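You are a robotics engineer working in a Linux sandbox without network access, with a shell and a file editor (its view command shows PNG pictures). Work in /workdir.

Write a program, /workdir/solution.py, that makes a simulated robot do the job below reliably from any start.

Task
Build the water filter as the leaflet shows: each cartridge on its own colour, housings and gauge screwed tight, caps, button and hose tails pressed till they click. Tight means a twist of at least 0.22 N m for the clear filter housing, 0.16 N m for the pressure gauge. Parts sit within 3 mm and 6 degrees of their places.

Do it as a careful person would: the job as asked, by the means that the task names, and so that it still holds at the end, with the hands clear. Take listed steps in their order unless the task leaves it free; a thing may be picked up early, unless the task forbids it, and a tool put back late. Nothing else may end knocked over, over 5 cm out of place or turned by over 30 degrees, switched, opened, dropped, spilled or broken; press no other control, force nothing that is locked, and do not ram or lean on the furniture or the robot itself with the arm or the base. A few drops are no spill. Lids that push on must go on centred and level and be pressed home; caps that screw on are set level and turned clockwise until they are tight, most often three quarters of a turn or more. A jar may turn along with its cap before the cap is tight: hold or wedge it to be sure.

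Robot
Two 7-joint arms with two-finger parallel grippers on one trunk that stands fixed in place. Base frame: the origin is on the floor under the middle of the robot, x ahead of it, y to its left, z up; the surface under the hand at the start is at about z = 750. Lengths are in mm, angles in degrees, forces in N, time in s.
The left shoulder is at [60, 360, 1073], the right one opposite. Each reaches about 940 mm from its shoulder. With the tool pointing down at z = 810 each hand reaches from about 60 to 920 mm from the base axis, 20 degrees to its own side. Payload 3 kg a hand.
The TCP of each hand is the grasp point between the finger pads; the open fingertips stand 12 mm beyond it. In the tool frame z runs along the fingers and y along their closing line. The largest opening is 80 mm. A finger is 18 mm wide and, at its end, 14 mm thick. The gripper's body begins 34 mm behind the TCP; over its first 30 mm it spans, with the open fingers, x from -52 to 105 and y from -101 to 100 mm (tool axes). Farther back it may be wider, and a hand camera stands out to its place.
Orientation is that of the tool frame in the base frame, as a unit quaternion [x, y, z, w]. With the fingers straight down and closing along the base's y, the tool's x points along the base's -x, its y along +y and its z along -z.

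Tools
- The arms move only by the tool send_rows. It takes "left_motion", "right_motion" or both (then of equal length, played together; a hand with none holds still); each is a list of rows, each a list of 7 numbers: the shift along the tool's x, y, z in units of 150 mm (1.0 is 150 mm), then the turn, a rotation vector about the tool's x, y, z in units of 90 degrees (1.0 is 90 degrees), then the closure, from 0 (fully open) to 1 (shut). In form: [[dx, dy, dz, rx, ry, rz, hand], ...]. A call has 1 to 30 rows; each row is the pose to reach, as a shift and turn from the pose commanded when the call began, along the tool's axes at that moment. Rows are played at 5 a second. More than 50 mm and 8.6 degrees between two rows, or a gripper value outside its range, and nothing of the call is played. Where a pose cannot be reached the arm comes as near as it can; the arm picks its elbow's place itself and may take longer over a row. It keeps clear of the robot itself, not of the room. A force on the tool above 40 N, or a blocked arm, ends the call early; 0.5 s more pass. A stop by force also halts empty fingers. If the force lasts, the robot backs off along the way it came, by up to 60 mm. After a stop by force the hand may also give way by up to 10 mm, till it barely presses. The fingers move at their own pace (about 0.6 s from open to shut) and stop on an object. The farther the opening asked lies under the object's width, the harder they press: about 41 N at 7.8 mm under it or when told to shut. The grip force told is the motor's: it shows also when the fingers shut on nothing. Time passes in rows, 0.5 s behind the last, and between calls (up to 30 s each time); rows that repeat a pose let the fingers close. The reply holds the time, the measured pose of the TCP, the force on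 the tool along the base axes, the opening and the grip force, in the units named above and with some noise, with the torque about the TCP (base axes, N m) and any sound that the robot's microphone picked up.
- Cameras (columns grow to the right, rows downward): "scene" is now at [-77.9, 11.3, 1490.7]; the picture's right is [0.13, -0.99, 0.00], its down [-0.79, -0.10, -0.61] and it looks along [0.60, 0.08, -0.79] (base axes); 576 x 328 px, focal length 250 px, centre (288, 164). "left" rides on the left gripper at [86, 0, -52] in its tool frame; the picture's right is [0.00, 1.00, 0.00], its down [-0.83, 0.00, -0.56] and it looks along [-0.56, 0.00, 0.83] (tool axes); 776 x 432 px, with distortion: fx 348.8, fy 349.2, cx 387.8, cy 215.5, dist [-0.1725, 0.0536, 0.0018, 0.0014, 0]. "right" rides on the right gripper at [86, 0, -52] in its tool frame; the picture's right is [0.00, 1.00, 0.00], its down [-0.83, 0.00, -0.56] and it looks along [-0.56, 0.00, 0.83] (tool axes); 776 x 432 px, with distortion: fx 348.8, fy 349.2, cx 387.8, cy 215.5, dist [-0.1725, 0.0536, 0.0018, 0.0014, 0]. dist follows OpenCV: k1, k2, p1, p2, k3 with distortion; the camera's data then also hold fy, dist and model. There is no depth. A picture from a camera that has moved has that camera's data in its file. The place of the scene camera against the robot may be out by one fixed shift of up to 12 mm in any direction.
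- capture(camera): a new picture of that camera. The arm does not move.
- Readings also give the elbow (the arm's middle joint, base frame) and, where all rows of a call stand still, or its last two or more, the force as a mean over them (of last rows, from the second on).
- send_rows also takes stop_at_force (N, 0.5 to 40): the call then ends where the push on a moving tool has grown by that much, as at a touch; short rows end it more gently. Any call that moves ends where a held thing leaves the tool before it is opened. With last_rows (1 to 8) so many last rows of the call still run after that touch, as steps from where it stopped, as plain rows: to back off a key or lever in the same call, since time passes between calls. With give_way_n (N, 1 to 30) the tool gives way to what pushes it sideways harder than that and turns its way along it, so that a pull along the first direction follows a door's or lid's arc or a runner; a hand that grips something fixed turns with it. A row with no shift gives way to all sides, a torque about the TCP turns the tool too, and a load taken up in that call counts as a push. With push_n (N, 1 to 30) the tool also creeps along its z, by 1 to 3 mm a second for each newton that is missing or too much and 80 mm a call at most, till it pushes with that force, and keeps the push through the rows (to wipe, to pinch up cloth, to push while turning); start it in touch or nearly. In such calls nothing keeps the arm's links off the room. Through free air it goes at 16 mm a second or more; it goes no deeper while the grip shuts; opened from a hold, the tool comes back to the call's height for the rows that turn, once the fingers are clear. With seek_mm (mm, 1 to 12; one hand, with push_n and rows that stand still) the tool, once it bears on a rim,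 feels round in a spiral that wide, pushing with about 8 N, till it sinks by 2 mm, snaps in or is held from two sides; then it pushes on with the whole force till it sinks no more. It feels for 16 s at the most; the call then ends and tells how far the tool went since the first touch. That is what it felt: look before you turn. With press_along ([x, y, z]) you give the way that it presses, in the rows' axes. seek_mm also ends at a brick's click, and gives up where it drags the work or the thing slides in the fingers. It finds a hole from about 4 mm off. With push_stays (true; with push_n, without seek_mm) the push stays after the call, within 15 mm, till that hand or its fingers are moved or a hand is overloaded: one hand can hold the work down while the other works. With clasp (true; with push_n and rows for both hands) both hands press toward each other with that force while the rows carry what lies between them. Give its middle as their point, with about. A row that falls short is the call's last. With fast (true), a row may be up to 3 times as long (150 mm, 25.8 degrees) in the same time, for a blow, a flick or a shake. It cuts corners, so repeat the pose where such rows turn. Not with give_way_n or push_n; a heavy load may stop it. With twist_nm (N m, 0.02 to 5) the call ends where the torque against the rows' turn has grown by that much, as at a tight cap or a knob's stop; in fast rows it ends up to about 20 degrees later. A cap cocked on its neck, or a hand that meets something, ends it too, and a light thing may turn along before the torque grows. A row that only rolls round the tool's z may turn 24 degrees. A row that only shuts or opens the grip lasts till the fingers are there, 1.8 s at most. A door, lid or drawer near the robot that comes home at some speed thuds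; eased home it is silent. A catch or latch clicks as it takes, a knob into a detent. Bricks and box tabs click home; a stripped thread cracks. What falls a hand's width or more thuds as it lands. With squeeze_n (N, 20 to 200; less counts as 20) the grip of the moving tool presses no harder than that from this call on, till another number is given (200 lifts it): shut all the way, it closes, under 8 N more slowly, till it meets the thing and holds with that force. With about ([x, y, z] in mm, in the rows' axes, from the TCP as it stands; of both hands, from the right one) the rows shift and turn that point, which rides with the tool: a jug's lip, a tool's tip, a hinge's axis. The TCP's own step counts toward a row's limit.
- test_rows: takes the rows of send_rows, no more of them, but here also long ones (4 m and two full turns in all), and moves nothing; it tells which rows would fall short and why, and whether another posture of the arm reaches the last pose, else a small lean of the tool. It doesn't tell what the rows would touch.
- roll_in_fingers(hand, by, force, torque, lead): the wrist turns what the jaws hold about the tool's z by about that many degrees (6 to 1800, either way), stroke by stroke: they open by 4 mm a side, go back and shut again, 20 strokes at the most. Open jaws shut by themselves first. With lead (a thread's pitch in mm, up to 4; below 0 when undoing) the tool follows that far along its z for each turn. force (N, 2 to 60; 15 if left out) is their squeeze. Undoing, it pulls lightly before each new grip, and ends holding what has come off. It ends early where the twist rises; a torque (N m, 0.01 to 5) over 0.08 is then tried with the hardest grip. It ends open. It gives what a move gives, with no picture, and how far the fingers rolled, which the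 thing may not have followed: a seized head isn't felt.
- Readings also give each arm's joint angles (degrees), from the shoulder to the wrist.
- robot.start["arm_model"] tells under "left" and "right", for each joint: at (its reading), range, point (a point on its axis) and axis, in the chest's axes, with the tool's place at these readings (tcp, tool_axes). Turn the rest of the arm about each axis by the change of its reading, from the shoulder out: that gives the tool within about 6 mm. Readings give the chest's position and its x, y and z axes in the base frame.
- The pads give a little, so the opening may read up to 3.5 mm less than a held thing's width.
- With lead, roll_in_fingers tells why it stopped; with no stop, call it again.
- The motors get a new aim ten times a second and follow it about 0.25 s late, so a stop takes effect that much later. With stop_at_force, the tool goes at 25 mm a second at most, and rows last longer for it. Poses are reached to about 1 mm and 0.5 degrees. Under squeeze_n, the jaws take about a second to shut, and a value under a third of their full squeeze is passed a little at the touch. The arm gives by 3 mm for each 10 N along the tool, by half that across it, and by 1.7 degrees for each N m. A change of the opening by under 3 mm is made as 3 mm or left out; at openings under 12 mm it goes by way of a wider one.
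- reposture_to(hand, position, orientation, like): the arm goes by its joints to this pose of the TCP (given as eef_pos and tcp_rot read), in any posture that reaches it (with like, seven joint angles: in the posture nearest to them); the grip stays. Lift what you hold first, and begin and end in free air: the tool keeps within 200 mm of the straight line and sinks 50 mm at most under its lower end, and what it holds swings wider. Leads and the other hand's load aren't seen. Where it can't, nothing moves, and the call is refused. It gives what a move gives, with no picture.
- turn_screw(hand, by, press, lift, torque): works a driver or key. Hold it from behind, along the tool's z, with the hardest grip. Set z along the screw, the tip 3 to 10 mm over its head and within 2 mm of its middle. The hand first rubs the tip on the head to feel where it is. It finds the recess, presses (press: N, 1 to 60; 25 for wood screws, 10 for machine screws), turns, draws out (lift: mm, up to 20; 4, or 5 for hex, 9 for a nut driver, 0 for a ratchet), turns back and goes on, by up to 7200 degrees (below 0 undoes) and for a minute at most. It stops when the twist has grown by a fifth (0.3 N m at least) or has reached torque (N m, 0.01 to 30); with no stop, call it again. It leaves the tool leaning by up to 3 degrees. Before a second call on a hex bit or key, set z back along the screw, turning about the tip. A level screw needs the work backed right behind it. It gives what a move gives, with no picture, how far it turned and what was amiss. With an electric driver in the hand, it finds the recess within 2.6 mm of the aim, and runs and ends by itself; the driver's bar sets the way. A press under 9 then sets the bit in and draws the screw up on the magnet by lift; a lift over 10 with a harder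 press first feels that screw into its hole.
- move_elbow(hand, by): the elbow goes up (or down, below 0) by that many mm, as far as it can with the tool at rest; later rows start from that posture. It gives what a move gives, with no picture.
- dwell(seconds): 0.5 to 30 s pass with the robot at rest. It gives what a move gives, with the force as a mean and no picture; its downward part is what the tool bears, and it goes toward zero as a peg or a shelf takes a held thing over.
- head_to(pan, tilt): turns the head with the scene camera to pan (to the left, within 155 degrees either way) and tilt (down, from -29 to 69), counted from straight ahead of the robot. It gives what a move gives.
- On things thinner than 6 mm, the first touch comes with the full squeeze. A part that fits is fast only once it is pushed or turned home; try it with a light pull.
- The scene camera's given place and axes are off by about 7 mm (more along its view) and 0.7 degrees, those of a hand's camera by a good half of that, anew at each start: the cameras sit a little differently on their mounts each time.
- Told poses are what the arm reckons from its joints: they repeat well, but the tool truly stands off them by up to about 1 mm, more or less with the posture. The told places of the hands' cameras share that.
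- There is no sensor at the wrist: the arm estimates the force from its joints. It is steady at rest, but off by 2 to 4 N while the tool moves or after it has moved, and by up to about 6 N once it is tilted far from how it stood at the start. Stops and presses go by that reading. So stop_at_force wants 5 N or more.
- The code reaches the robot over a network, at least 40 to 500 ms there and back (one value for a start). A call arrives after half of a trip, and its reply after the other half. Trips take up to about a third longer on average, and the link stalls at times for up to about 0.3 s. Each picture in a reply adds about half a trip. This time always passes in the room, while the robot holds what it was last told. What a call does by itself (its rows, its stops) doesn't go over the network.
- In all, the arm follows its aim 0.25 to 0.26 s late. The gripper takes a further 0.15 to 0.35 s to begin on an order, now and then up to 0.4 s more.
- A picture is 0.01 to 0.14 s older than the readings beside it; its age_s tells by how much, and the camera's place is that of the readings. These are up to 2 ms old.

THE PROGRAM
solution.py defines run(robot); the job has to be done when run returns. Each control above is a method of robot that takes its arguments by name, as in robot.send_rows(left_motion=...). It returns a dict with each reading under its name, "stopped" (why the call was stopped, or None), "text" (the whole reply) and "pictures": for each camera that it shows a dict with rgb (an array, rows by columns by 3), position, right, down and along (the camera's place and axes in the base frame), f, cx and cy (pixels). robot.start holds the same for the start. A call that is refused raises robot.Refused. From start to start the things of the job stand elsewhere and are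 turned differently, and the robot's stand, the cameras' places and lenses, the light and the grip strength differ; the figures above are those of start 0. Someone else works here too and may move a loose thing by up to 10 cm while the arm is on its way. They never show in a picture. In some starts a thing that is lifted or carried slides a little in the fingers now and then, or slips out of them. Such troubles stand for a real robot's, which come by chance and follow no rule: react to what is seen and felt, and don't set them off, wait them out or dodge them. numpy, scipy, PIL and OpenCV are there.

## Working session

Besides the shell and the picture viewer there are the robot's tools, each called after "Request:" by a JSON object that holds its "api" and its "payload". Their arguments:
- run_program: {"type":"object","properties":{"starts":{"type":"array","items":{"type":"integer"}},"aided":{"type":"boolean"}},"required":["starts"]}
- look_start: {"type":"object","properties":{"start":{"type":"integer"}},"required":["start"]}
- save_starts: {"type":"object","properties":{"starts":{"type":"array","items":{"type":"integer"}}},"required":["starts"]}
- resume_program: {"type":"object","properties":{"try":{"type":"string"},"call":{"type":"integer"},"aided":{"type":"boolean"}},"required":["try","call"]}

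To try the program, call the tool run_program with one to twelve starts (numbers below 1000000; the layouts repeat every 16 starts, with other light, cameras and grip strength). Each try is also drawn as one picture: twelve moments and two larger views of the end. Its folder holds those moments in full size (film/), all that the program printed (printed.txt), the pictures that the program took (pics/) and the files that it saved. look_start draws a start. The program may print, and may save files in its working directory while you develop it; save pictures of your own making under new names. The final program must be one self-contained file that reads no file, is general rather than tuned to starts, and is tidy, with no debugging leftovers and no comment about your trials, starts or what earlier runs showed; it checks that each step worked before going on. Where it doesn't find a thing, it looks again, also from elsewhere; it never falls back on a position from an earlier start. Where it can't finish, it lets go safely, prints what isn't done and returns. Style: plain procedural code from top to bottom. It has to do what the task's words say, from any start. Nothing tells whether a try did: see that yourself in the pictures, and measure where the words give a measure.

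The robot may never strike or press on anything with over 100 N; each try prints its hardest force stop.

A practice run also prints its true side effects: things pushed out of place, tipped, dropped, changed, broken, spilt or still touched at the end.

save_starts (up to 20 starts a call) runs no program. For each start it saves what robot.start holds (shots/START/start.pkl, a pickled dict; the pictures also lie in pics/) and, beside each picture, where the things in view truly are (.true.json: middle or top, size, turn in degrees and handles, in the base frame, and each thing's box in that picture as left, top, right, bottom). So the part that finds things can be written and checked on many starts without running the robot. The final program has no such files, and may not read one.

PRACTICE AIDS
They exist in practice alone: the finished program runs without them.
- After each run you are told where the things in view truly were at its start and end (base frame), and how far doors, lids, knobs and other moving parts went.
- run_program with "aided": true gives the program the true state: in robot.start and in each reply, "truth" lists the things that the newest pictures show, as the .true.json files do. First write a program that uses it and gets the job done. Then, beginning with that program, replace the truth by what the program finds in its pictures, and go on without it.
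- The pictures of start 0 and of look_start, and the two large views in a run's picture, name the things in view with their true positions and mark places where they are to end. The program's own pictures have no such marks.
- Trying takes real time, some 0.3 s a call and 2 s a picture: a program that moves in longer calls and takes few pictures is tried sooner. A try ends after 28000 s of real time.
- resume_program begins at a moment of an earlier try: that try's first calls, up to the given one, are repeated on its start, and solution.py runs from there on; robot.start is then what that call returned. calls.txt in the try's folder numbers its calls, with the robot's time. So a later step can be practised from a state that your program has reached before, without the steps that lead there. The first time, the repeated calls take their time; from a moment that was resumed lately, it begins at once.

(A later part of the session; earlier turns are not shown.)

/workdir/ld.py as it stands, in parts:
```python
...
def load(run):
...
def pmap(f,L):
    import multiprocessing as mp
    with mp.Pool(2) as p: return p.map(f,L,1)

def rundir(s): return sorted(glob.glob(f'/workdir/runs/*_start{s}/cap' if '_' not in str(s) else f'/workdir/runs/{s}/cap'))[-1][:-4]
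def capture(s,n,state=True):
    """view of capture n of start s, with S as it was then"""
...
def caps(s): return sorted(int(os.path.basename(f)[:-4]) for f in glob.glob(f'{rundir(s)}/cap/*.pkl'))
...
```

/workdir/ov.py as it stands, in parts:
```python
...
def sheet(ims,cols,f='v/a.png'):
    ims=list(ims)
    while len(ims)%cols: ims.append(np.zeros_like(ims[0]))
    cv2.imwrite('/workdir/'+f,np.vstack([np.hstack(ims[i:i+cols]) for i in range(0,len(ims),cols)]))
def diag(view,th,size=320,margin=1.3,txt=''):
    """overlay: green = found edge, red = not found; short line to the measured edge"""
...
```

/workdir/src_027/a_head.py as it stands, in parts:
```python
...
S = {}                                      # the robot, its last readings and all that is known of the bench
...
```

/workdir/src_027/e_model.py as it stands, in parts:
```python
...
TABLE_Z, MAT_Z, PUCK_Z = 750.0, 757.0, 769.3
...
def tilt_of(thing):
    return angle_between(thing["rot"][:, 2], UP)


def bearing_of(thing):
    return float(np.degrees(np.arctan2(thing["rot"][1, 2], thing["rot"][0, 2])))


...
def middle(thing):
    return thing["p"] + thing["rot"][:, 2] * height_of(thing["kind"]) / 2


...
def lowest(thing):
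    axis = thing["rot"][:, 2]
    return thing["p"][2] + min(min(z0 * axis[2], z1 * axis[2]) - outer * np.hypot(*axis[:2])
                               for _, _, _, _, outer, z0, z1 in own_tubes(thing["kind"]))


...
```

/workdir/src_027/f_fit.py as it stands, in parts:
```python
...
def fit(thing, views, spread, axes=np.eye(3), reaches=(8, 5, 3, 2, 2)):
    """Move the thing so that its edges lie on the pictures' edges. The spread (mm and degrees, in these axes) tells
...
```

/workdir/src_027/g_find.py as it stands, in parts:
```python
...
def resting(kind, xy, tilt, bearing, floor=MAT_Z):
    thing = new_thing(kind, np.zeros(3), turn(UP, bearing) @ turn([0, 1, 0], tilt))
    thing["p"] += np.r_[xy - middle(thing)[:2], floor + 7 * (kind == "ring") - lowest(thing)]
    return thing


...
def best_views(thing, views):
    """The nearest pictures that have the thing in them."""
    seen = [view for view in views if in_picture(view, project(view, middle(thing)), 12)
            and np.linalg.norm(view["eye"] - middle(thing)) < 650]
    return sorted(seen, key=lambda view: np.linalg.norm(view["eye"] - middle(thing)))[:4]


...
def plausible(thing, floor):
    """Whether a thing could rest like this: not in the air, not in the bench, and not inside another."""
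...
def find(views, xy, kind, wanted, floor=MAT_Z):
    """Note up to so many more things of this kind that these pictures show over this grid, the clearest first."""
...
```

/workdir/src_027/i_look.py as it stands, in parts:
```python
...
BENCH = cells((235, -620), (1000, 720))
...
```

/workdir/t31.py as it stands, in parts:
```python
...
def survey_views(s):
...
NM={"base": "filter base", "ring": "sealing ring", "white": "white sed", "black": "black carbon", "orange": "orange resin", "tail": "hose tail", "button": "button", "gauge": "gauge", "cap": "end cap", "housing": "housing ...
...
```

View /workdir/v/a.png

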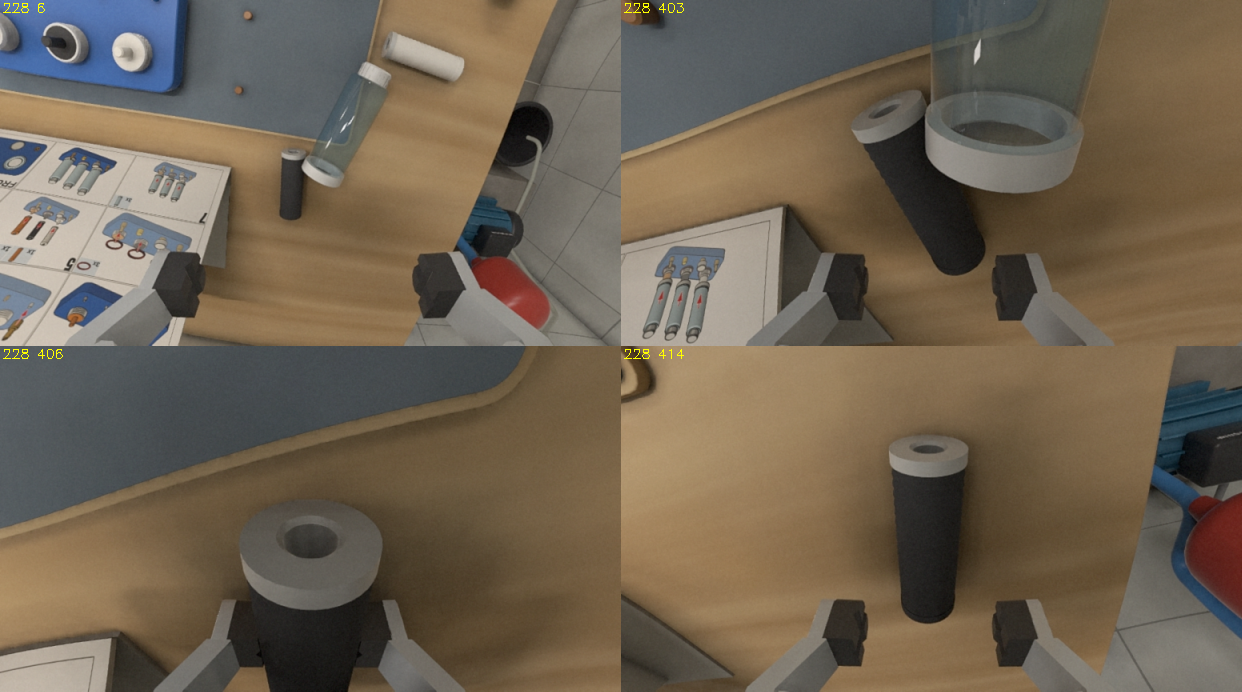

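```bash
cd /workdir; cat > t60.py <<'E'
from t31 import *
s='228'
V,T=survey_views(s);print(len(V))
log=open(rundir(s)+'/log.txt').read().split('PLAN')[0]
ns=[int(l[1:].split()[0]) for l in log.split('\n') if 'capture' in l];print(len(ns))
V=[capture(s,n,False) for n in ns]
for use in (V[:16],V):
    keep=list(S['things']);S['things']=[t for t in S['things'] if t['kind'] not in ('tail','button','gauge','white','pin')]
    find(use,BENCH,'housing',1)
    for t in S['tried']: print(middle(t).round(),round(tilt_of(t)),round(bearing_of(t)),round(t['score'],2),round(t['evidence']),[v['n'] for v in best_views(t,use)])
    S['things']=keep;print()
ims=[]
best=None
for b in (-37,143,53,-127):
  for tl in (81,99):
    th=resting('housing',np.array([325,219.]),tl,b);th['p'][2]+=781-middle(th)[2]
    fit(th,best_views(th,V[:16]),(8,8,5,15,15,15),reaches=(9,7,5,3,2));print(b,tl,middle(th).round(),round(tilt_of(th)),round(bearing_of(th)),round(th['score'],2),round(th['evidence']),lowest(th),plausible(th,MAT_Z))
    if best is None or th['evidence']>best['evidence']: best=th
sheet([diag(v,best,300,1.15) for v in best_views(best,V[:16])+best_views(best,V)],4)
E
python3 t60.py
```

```text
16
48
[326. 224. 775.] 89 2 0.24 -18 [10, 8, 16, 29]
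[325. 219. 780.] 100 -175 0.48 82 [10, 8, 16, 29]
[656. 323. 825.] 5 41 0.07 -113 [16, 6, 12, 14]
[ 918. -131.  832.] 1 -175 0.05 -91 [21, 4, 23, 31]
[237. 350. 828.] 7 16 0.06 -107 [8, 10, 18, 16]
[276.  80. 828.] 4 73 0.05 -111 [10, 14, 29, 31]
[273. 226. 778.] 87 3 0.11 -60 [10, 8, 16, 29]
[289. 226. 834.] 6 17 0.07 -58 [10, 8, 16, 18]
[512. 354. 833.] 2 62 0.02 -116 [16, 6, 12, 8]
[325. 223. 768.] 88 0 0.24 -18 [10, 8, 16, 29]
[325. 227. 770.] 86 4 0.24 -17 [10, 8, 16, 29]
[325. 228. 777.] 84 3 0.27 -9 [10, 8, 16, 29]
[326. 224. 773.] 85 0 0.29 -4 [10, 8, 16, 29]

[325. 223. 788.] 82 2 0.22 -31 [48, 83, 79, 10]
[326. 218. 781.] 100 -175 0.64 133 [48, 83, 79, 10]
[ 727. -617.  832.] 2 -48 0.04 -93 [92, 23, 57, 94]
[ 837. -504.  831.] 1 44 0.03 -122 [92, 67, 23, 57]
[ 735. -556.  834.] 5 -153 0.03 -133 [92, 67, 23, 57]
[326. 219. 781.] 99 -175 0.71 154 [48, 83, 79, 10]
[330. 213. 784.] 82 18 0.18 -37 [48, 83, 79, 10]
[ 978. -181.  830.] 11 -47 0.09 -39 [57, 55, 23, 4]
[326. 228. 783.] 80 5 0.3 0 [48, 83, 79, 10]
[326. 219. 781.] 100 -175 0.64 133 [48, 83, 79, 10]
[ 475. -596.  833.] 2 -153 0.03 -128 [104, 94, 35, 25]
[326. 228. 783.] 80 5 0.3 -3 [48, 83, 79, 10]
[325. 228. 782.] 80 5 0.3 1 [48, 83, 79, 10]
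[325. 228. 782.] 80 5 0.3 0 [48, 83, 79, 10]
[328. 219. 782.] 78 12 0.27 -11 [48, 83, 79, 10]
[326. 228. 783.] 80 5 0.3 -1 [48, 83, 79, 10]
[325. 228. 783.] 79 5 0.3 -2 [48, 83, 79, 10]
[325. 228. 789.] 82 3 0.26 -14 [48, 83, 79, 10]
[326. 211. 783.] 82 3 0.22 -35 [48, 83, 79, 10]

-37 81 [328. 220. 782.] 74 -36 0.05 -97 734.6219060763624 False
-37 99 [328. 224. 785.] 92 -35 0.04 -87 756.2381566741459 True
143 81 [322. 218. 780.] 84 150 0.08 -96 745.0676957504895 True
143 99 [326. 222. 784.] 99 141 0.07 -92 748.3853547278597 True
53 81 [323. 220. 788.] 80 50 0.04 -83 747.7239999262385 True
53 99 [328. 219. 779.] 100 53 0.05 -93 741.588264554552 False
-127 81 [326. 221. 779.] 85 -127 0.05 -97 744.4438063984908 False
-127 99 [327. 213. 785.] 100 -129 0.06 -82 747.7294616154074 True
```

View /workdir/v/a.png

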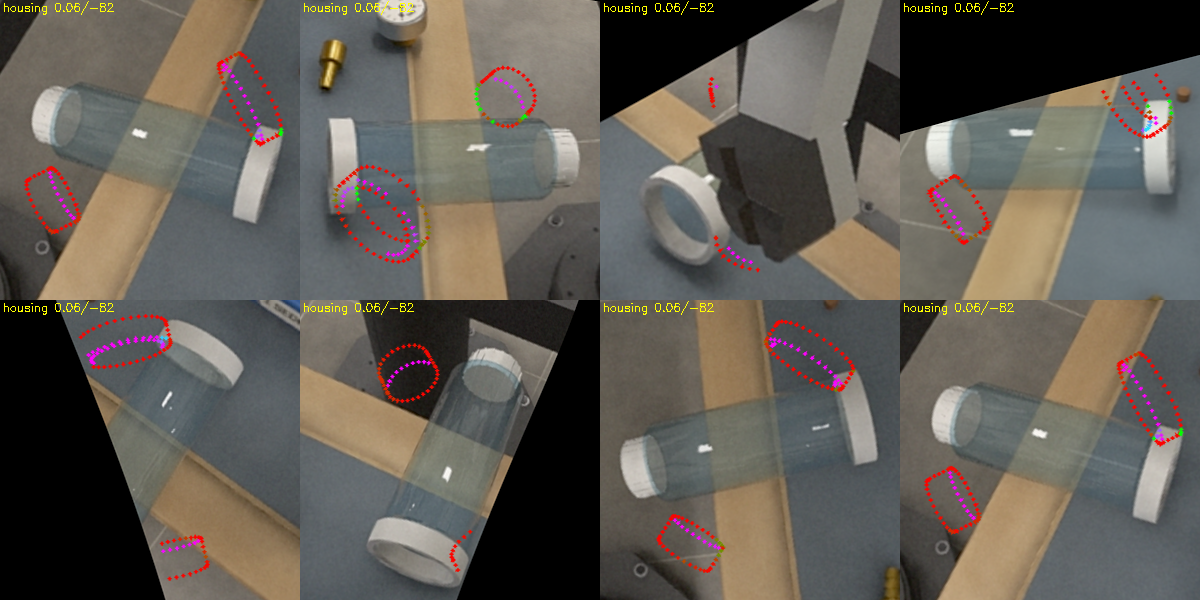

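```bash
cd /workdir; cat > t61.py <<'E'
# unintended displacements of loose parts, from the truth in the captures
from t31 import *
import re
def one(run):
    L=open(f'runs/{run}/log.txt').read().split('\n');plans=[]
    for l in L:
        m=re.match(r'PLAN #(\d+) t=\S+ \S+ (\w+) (\w+) (\w+) (\[.*\])',l)
        if m: plans.append((int(m[1]),m[4],np.array(eval(m[5])),m[2][0]+m[3][0]))
    first=plans[0][0];known=[];out=[]
    for n in caps(run):
        T=pickle.load(open(f'runs/{run}/cap/{n}.pkl','rb'))['truth'] or []
        T=[(k,np.array(t['centre'])) for t in T for k,nm in NM.items() if nm in t['name'] and k!='base']
        if n<=first:
            for k,c in T:
                if not any(k==a['k'] and np.linalg.norm(c-a['c'])<4 for a in known): known.append(dict(k=k,c=c,last=n,done=False))
            continue
        for a in known:
            if a['done']: continue
            if any(pn<n and pk==a['k'] and np.linalg.norm(pp-a['c'])<12 for pn,pk,pp,_ in plans): a['done']=True;continue
            same=[c for k,c in T if k==a['k']]
            if any(np.linalg.norm(c-a['c'])<2.5 for c in same): a['last']=n;continue
            near=[c for c in same if np.linalg.norm(c-a['c'])<30 and not any(b is not a and b['k']==a['k'] and np.linalg.norm(b['c']-c)<3 for b in known)]
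            if near:
                out.append(f"{a['k']}{a['c'].astype(int).tolist()} by {np.linalg.norm(near[0]-a['c']):.0f} in #{a['last']}-{n} during "+','.join(f'{pk}:{u}' for i,(pn,pk,pp,u) in enumerate(plans) if pn<n and (i+1==len(plans) or plans[i+1][0]>=a['last'])));a['c']=near[0];a['last']=n
    return run,out
if __name__=='__main__':
    for r,o in pmap(one,[os.path.basename(d) for d in sorted(glob.glob(f'runs/{sys.argv[1]}_start*'))]):
        if o: print(r[-3:],f'L{int(r[-3:])%16}',' | '.join(o))
E
python3 t61.py '02[467]'
```

```text
196 L4 housing[597, 467, 784] by 4 in #350-368 during black:lo,black:rs
201 L9 tail[377, 252, 766] by 4 in #135-141 during gauge:ro
202 L10 tail[432, -214, 762] by 3 in #47-54 during button:le,tail:ls
206 L14 housing[308, 307, 785] by 16 in #45-53 during button:re,tail:rs | housing[465, 343, 785] by 19 in #45-53 during button:re,tail:rs | housing[623, 379, 777] by 3 in #142-211 during gauge:re,ring:re
195 L3 housing[371, 318, 785] by 5 in #56-65 during tail:ro,tail:ls
198 L6 housing[536, 134, 785] by 3 in #146-163 during tail:ls,gauge:le | housing[535, 131, 785] by 5 in #171-234 during gauge:le
222 L14 housing[308, 308, 785] by 16 in #81-89 during button:re,tail:rs | housing[465, 343, 785] by 17 in #81-89 during button:re,tail:rs | housing[322, 300, 784] by 4 in #174-178 during gauge:re | housing[623, 379, 777] by 3 in #183-244 during gauge:re
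228 L4 housing[325, 219, 781] by 13 in #222-227 during tail:ls
234 L10 tail[432, -214, 762] by 3 in #46-54 during button:le,tail:ls
238 L14 housing[308, 308, 785] by 16 in #37-39 during button:re | housing[465, 343, 785] by 17 in #37-39 during button:re
```

```bash
cd /workdir; ls; wc -l src/*
```

```text
__pycache__
dev0.py
e1.py
e2.py
e2h.py
e3.py
e4.py
e5.py
e6.py
e7.py
e8.py
e9.py
final.sh
ld.py
lg.sh
lint.py
mk.sh
mont.py
ov.py
p1.py
p2.py
p3.py
p4.py
pics
pm.py
pm2.py
rep.sh
runs
shots
sol.py
solution.py
src
src_018
src_020
src_021
src_024
src_026
src_027
st.py
start0
sub.py
t1.py
t10.py
t11.py
t12.py
t13.py
t14.py
t15.py
t16.py
t17.py
t18.py
t19.py
t2.py
t20.py
t21.py
t22.py
t23.py
t24.py
t25.py
t26.py
t27.py
t28.py
t3.py
t30.py
t31.py
t32.py
t33.py
t34.py
t35.py
t36.py
t37.py
t38.py
t39.py
t4.py
t40.py
t41.py
t42.py
t43.py
t44.py
t45.py
t46.py
t47.py
t5.py
t50.py
t51.py
t52.py
t53.py
t54.py
t55.py
t56.py
t57.py
t58.py
t59.py
t6.py
t60.py
t61.py
t7.py
t8.py
t9.py
v
    67 src/a_head.py
    58 src/b_kin.py
   132 src/c_move.py
   160 src/d_cam.py
    72 src/dev.py
   157 src/e_model.py
   152 src/f_fit.py
   164 src/g_find.py
   156 src/h_clear.py
   211 src/i_look.py
   252 src/j_take.py
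   278 src/k_mount.py
   108 src/l_run.py
  1967 total
```

```bash
cd /workdir; cat src/a_head.py src/j_take.py
```

```text
import cv2
import numpy as np
from scipy.spatial import cKDTree
from scipy.spatial.transform import Rotation

HANDS = ("left", "right")
OTHER = {"left": "right", "right": "left"}
SIDE = {"left": 1.0, "right": -1.0}
UP = np.array([0.0, 0.0, 1.0])
DOWN = np.diag([-1.0, 1.0, -1.0])           # fingers down, camera towards the robot

S = {}                                      # the robot, its last readings and all that is known of the bench


class Trouble(Exception):
    """A step did not go as planned."""


# ---------------------------------------------------------------- geometry

def unit(v):
    v = np.asarray(v, float)
    return v / np.maximum(np.linalg.norm(v, axis=-1, keepdims=True), 1e-9)


def turn(axis, degrees):
    return Rotation.from_rotvec(unit(axis) * np.radians(degrees)).as_matrix()


def rotvec(matrix):
    return Rotation.from_matrix(matrix).as_rotvec(degrees=True)


def from_rotvec(degrees):
    return Rotation.from_rotvec(np.array(degrees, float), degrees=True).as_matrix()


def angle_of(matrix):
    return np.linalg.norm(rotvec(matrix), axis=-1)


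def angle_between(a, b):
    return float(np.degrees(np.arccos(np.clip(unit(a) @ unit(b), -1, 1))))


def heading(degrees):
    a = np.radians(degrees)
    return np.stack([np.cos(a), np.sin(a), np.zeros_like(a)], -1)


def frame(z, x):
    """The axes with this z, and with x as near to the given one as can be."""
    z = unit(z)
    y = unit(np.cross(z, x))
    return np.stack([np.cross(y, z), y, z], -1)


def tool_down(yaw, lean=0.0):
    """The tool pointing down, turned by yaw; lean tips the camera's view towards straight down."""
    return turn(UP, yaw) @ turn([0, 1, 0], lean) @ DOWN


def swing(a, b):
    """The shortest turn that takes direction a to direction b."""
    axis = np.cross(a, b)
    return turn(axis, angle_between(a, b)) if np.linalg.norm(axis) > 1e-7 else np.eye(3)



# ---------------------------------------------------------------- taking parts and setting them down

# Grips from a part's end and from its side: the width between the pads, the TCP's distance from its foot, and how far askew.
END_GRIP = {"button": (18.7, 18.5), "tail": (9.8, 32), "gauge": (37.1, 26), "ring": (5.3, 14.2), "cap": (24.7, 18),
            "housing": (37, 152), **{colour: (32, 92) for colour in COLOURS}}
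SIDE_GRIP = {"tail": (17.1, (8,), (0, 14, 28)), "housing": (53, (80, 95, 65, 110, 50, 35), (0, 18, 30)),
             **{colour: (32, (45, 58, 32, 72, 20, 84), (0, 22, 45)) for colour in COLOURS}}
RING_WALL = 25.3
HOVER = 60.0
MOST_LEAN = (-28.0, 45.0)       # with the hand low over the bench: the camera downward, and upward


def grasps(part):
    """The ways to take a part. From the "end" it can be mounted, from the "side" handed over, else only moved."""
    kind, foot, axis, tilt = part["kind"], part["p"], part["rot"][:, 2], tilt_of(part)
    bearing, (width, height), ways = bearing_of(part), END_GRIP[kind], []
    if kind == "ring":
        for yaw in YAWS:
            aligned = swing(UP, axis) @ tool_down(yaw)
            for n, rot in enumerate((aligned, tool_down(yaw))[:1 + (tilt > 5)]):
                ways += [("end", 2 * n, width, 14, foot + axis * 2.5 + side * RING_WALL * aligned[:, 1] - rot[:, 2] * (height - 2.5), rot)
                         for side in (-1, 1)]
    elif tilt < 9:
        ways = [("end", 0, width, width + 15, foot + axis * height, swing(UP, axis) @ tool_down(yaw)) for yaw in YAWS]
    elif tilt > 50 and kind in SIDE_GRIP:
        across, heights, skews = SIDE_GRIP[kind]
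        for askew in {sign * skew for skew in skews for sign in (-1, 1)}:
            slant = np.radians(abs(askew))
            gap = max(across + 15, across / np.cos(slant) + 18 * np.tan(slant) + 7)
            for flip in (0, 180):
                rot, use = tool_down(bearing + askew + flip), "other" if flip or askew else "side"
                ways += [(use, (askew / 8) ** 2 + n, across, gap, foot + axis * s, rot) for n, s in enumerate(heights)]
                ways += [("other", (askew / 8) ** 2 + 5, width, width + 15, foot + axis * 29, rot)] * (kind == "tail")
    else:
        for flip, lean in ((180, max(-tilt, MOST_LEAN[0])), (0, min(tilt, MOST_LEAN[1]))):
            for yaw, askew in [(yaw, 0) for yaw in YAWS[::2]] if tilt > 160 else [(bearing + flip, a) for a in (0, -18, 18)]:
                for share in (1, 0.6, 0.2):
                    rot = tool_down(yaw + askew, lean * share)
                    ways.append(("other", (askew / 8) ** 2 + max(tilt - abs(lean) * share, 0) / 6, width, width + 15,
                                 foot + axis * (height - 8.5) - rot[:, 2] * 8.5, rot))
    if kind in STUBBY and abs(tilt - 90) < 15:
        for rot in (tool_down(bearing - 90), tool_down(bearing + 90)):
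            ways += [("other", 25 + abs(x), height_of(kind), height_of(kind) + 10, middle(part) + x * rot[:, 0], rot) for x in (-4, 0, 4)]
    on_slab = over_base(middle(part)) and middle(part)[2] > MAT_Z + SLAB and lowest(part) > MAT_Z + 20
    floor = max(lowest(part), (S["base"]["p"][2] + SLAB + 0.5) * on_slab)
    for use, cost, width, gap, p, rot in ways:
        tips = p + filled((-9, -gap / 2 - 14, 12), (9, gap / 2 + 14, 12), 9) @ rot.T
        too_low = max(floor + (1.6 if kind == "ring" else 2.5) - tips[:, 2].min(), 0)
        cost += 3 * max((S["floor"][cell_of(tips)] + 1 - tips[:, 2] - too_low).max(), 0) + 8 * too_low * (kind == "ring")
        cost += 25 * sum(np.linalg.norm(p - plan["p"]) < 14 and angle_of(rot @ plan["rot"].T) < 25 for plan in S["failed"])
        yield dict(part=part, use=use, cost=cost, p=p + UP * too_low, rot=rot, width=width, gap=gap)


def best_grasp(part, afterwards):
    """The cheapest way to take a part, given the cost of what must follow for each hand and kind of grip."""
    every, lots, plans = list(grasps(part)), obstacles([part]), []
    for width, gap in {(way["width"], way["gap"]) for way in every}:
        ways = [way for way in every if (way["width"], way["gap"]) == (width, gap)]
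        p, rot = (np.array([way[key] for way in ways]) for key in ("p", "rot"))
        for hand in HANDS:
            cost, blocker = rate(hand, p, rot, finger_boxes(gap) + finger_boxes(width), lots)
            cost += 1.0 * (hand != S["busy"]) + angle_of(rot @ DOWN.T) / 120 + np.maximum(-SIDE[hand] * p[:, 1], 0) / 60
            plans += [dict(way, hand=hand, blocker=thing, cost=way["cost"] + more + afterwards.get((hand, way["use"]), 0))
                      for way, more, thing in zip(ways, cost, blocker)]
    return min(plans, key=lambda plan: plan["cost"])


def confirm(hand, part):
    """Find a loose part anew in a close picture or else in one from higher up, with more of it in view and less shade."""
    p, rot = aimed_pose(hand)
    for higher, least in ((0, 0.32), (80, 0.48)):
        if higher:
            move(hand, p + UP * higher, rot)
        views = [look(hand)]
        if refit(part, views, (4, 4, 1, 6, 6, 6), starts=other_rests(part), least=least, reaches=(12, 8, 5, 3, 2)):
            settle(part, views)
            if higher:
                move(hand, p, rot)
            return
    raise Trouble(f"the {part['kind']} is not where it was")


def check_hold(hand, view, spread):
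    """See how the part sits in the fingers. The spread is along and about the tool's axes."""
    part, rot = held(hand), view["tool_axes"]
    slid = [(part["p"] - UP * far, part["rot"]) for far in (3.5, 7, 12) if spread[2] > 1.2]
    if refit(part, [view], spread, rot, slid, least=0.22):
        mind_hole(part, [view])
    attach(part, hand)


def seize(hand, part, width, slack=0.0):
    """Shut the fingers on a part, which comes to lie midway between the pads."""
    opening = grip(hand, 0, 20 if part["kind"] == "ring" else 200)
    if not width - 1.7 < opening < width + 1.7 + slack:
        grip(hand, width + 12)
        raise Trouble(f"the fingers did not get the {part['kind']}")
    attach(part, hand)
    (foot, axes), askew = part["local"], max(opening - width - 1.5, 0) / 22
    axis, along = unit(np.clip(axes[:, 2], (-1, -askew, -1), (1, askew, 1))), foot @ axes[:, 2]
    aside = np.copysign(RING_WALL - 1.2, foot[1]) * (part["kind"] == "ring")
    if abs(axes[1, 2]) > 0.9:
        axis, along = np.array([0, np.sign(axes[1, 2]), 0]), -width / 2
    part.update(local=((foot - axes[:, 2] * along) * (1, 0, 1) + axis * along + (0, aside, 0), swing(axes[:, 2], axis) @ axes), width=width)


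def pick(plan):
    """Look at a part from just above it and take it. Tells whether it still lay so that the plan held."""
    hand, part = plan["hand"], plan["part"]
    park(OTHER[hand])
    S["gap"][hand], S["spot"] = plan["gap"], middle(part)
    S["failed"].append(plan)
    travel(hand, plan["p"] - plan["rot"][:, 2] * HOVER, plan["rot"])
    confirm(hand, part)
    apart = lambda way: np.linalg.norm(way["p"] - plan["p"]) + angle_of(way["rot"] @ plan["rot"].T)
    way = min((way for way in grasps(part) if all(way[key] == plan[key] for key in ("use", "width", "gap"))), key=apart, default=None)
    if way is None or apart(way) > 14:
        S["failed"].pop()
        return False
    if feel_to(hand, way["p"], way["rot"]) > 4 and tool_pose(hand)[0][2] > MAT_Z + 15.5:
        raise Trouble(f"the fingers do not get down beside the {part['kind']}")
    if part["kind"] == "ring":
        move(hand, way["p"], way["rot"])
    seize(hand, part, way["width"], way["gap"] - way["width"] - 6 if way["use"] == "other" else part["kind"] == "ring")
    check_hold(hand, look(hand), (0.8, 0.4, 1.0, 0.3, 0.5 if way["use"] == "end" else 3, 0.3))
    p, rot = aimed_pose(hand)
    if not pull_free(hand, line((p, rot), (p + UP * 20, rot), 5)):
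        let_go(hand)
        raise Trouble(f"the {part['kind']} does not come free")
    S["failed"].pop()
    S["spot"] = None
    return True


def meeting(giver):
    """Where the giver holds its part upright, low over the bench, for the other hand to take it from above."""
    part, taker = held(giver), OTHER[giver]
    (foot, axes), lots, base = part["local"], obstacles([part]), S["base"]["p"]
    p, rot, cost = [], [], []
    for ahead in (0.3, 0.7):
        level = frame([ahead, -SIDE[giver], 0], -UP)
        for x in (420, base[0] - 110, base[0] - 50):
            for y in (0, 90 * SIDE[giver]):
                for z in (920, 960, 1000, 1050, 1100):
                    p.append((x, y, z))
                    rot.append(swing(level @ axes[:, 2], UP) @ level)
                    cost.append((z - 920) / 25 + abs(x - base[0] + 110) / 30)
    p, rot = np.array(p), np.array(rot)
    cost += rate(giver, p, rot, finger_boxes(80) + load_boxes(giver), lots, 110)[0]
    top, down = p + rot @ foot + UP * END_GRIP[part["kind"]][1], np.array([frame(-UP, one[:, 2]) for one in rot])
    cost += rate(taker, top, down, [], lots)[0]
    if cost.min() >= BLOCKED:
        raise Trouble("there is no room to pass a part from hand to hand")
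    return p[cost.argmin()], rot[cost.argmin()]


def hand_over(giver):
    """Stand a part that is held from its side upright, see it from two places, and take it by its end with the other hand."""
    part, taker = held(giver), OTHER[giver]
    (width, height), wide = END_GRIP[part["kind"]], reading(giver, "opening") + 16
    travel(giver, *meeting(giver))
    follow()
    (pads, level), views = tool_pose(giver), []

    def end():
        axis = part["rot"][:, 2]
        return part["p"] + axis * max(height, (pads - part["p"]) @ axis + 24), frame(-axis, level[:, 2])

    S["gap"][taker] = width + 16
    for aside in (-70 * np.sign(level[0, 1]), 0):
        travel(taker, end()[0] + UP * HOVER + level[:, 1] * aside, end()[1])
        views.append(look(taker))
    slid = [(part["p"] + way * far, part["rot"]) for way in (-UP, level[:, 2]) for far in (5, 10)]
    if not refit(part, views, (3, 1.5, 2.5, 1, 4, 1), level, slid, least=0.25):
        raise Trouble(f"the {part['kind']} is not seen in the other hand")
    attach(part, giver)
    if feel_to(taker, *end()) > 3:
        raise Trouble(f"the fingers do not get down beside the {part['kind']}")
    follow()
    seize(taker, part, width, 2)
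    grip(giver, wide)
    back_off(giver, 110)
    check_hold(taker, look(taker), (1.0, 0.4, 1.0, 0.3, 1.5, 0.3))
    park(giver)
    return taker


def loosen(hand, by):
    """Take the load off the hand, then open it by so much."""
    follow()
    held(hand)["on"] = None
    eased = (0, 0, -0.42 * max(-reading(hand, "force") @ tool_pose(hand)[1][:, 2], 0))
    send_rows(hand, [(eased, np.zeros(3), gap) for gap in (0, reading(hand, "opening") + by)])


def let_go(hand):
    """Open the hand and draw it back. Out of a ring it leans away, so as not to wedge."""
    part = held(hand)
    ring = part["kind"] == "ring"
    loosen(hand, 4 if ring else 12)
    for lean in (6, 14) if ring else (0,):
        p, rot = aimed_pose(hand)
        leaned = turn(np.cross(UP, p - middle(part)), lean) @ rot
        out = p + 13 * (rot - leaned)[:, 2] + UP
        if pull_free(hand, line((p, rot), (out, leaned)) + line((out, leaned), (out - 25 * leaned[:, 2], leaned), 5)):
            return back_off(hand, HOVER - 26)
    raise Trouble(f"the fingers do not come away from the {part['kind']}")


def within_reach(hand, spots):
    """Whether the hand works with ease at these spots on the bench."""
    return np.abs(np.hypot(spots[:, 0] - 60, spots[:, 1] - 360 * SIDE[hand]) - 510) < 230


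def set_down(hand, for_both=False):
    """Put the held part on a free spot: as upright as can be, or lying if it is held from the side."""
    part = held(hand)
    kind, (foot, axes), lots = part["kind"], part["local"], obstacles([part])
    slant, half = np.degrees(np.arctan2(-axes[0, 2], -axes[2, 2])) * (abs(axes[1, 2]) < 0.9), height_of(kind) / 2
    lying = kind in SIDE_GRIP and bool(abs(slant) > 60)
    rot = np.array([tool_down(yaw, 0 if lying else np.clip(-slant, *MOST_LEAN)) for yaw in YAWS])
    rot = rot[(rot @ axes)[:, 0, 2] > -0.3] if lying else rot[::2]
    under = lowest(new_thing(kind, rot[0] @ foot, rot[0] @ axes))
    boxes = finger_boxes(reading(hand, "opening") + 15) + load_boxes(hand) + [((-125, -102, -98), (125, 102, -48))] * lying
    spots = np.dstack([BENCH, S["floor"]])[::5, ::5][S["room"][::5, ::5] > radius_of(kind) + 10]
    free = cKDTree(np.concatenate([points for _, points in lots])[:, :2]).query(spots[:, :2])[0] - radius_of(kind)
    merit = np.minimum(free, 110) - 0.12 * np.linalg.norm(spots - tool_pose(hand)[0], axis=1)
    merit -= 200 * for_both * ~within_reach(OTHER[hand], spots)
    merit[(free < 15) | ~within_reach(hand, spots)] = -np.inf
    plans = []
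    while len(plans) < 6 and merit.max() > -np.inf:
        spot = spots[merit.argmax()]
        p = spot - (rot @ (foot + axes[:, 2] * half)) * (1, 1, 0) + UP * (0.7 - under)
        ends = cell_of(spot + np.multiply.outer((-half, half), rot @ axes[:, 2]))
        flat = ((S["floor"][ends] == spot[2]) & (S["room"][ends] > 15)).all(0)
        cost = np.where(flat, angle_of(rot @ tool_pose(hand)[1].T) / 120, np.inf)
        if cost.min() < np.inf:
            cost += rate(hand, p, rot, boxes, lots)[0]
        if cost.min() < BLOCKED:
            plans.append((cost.min() - merit.max() / 8, p[cost.argmin()], rot[cost.argmin()]))
        merit[np.linalg.norm(spots - spot, axis=1) < 40] = -np.inf
    if not plans:
        raise Trouble(f"there is no room to set the {kind} down")
    _, p, rot = min(plans, key=lambda plan: plan[0])
    travel(hand, p - rot[:, 2] * 25, rot)
    feel_to(hand, p, rot, step=3)
    let_go(hand)
    if not lying and kind != "ring":
        tilt = min((tilt for tilt, _ in RESTS[kind]), key=lambda tilt: abs(tilt - tilt_of(part)))
        part.update(resting(kind, middle(part)[:2], tilt, bearing_of(part), p[2] - 0.7 + under))
```

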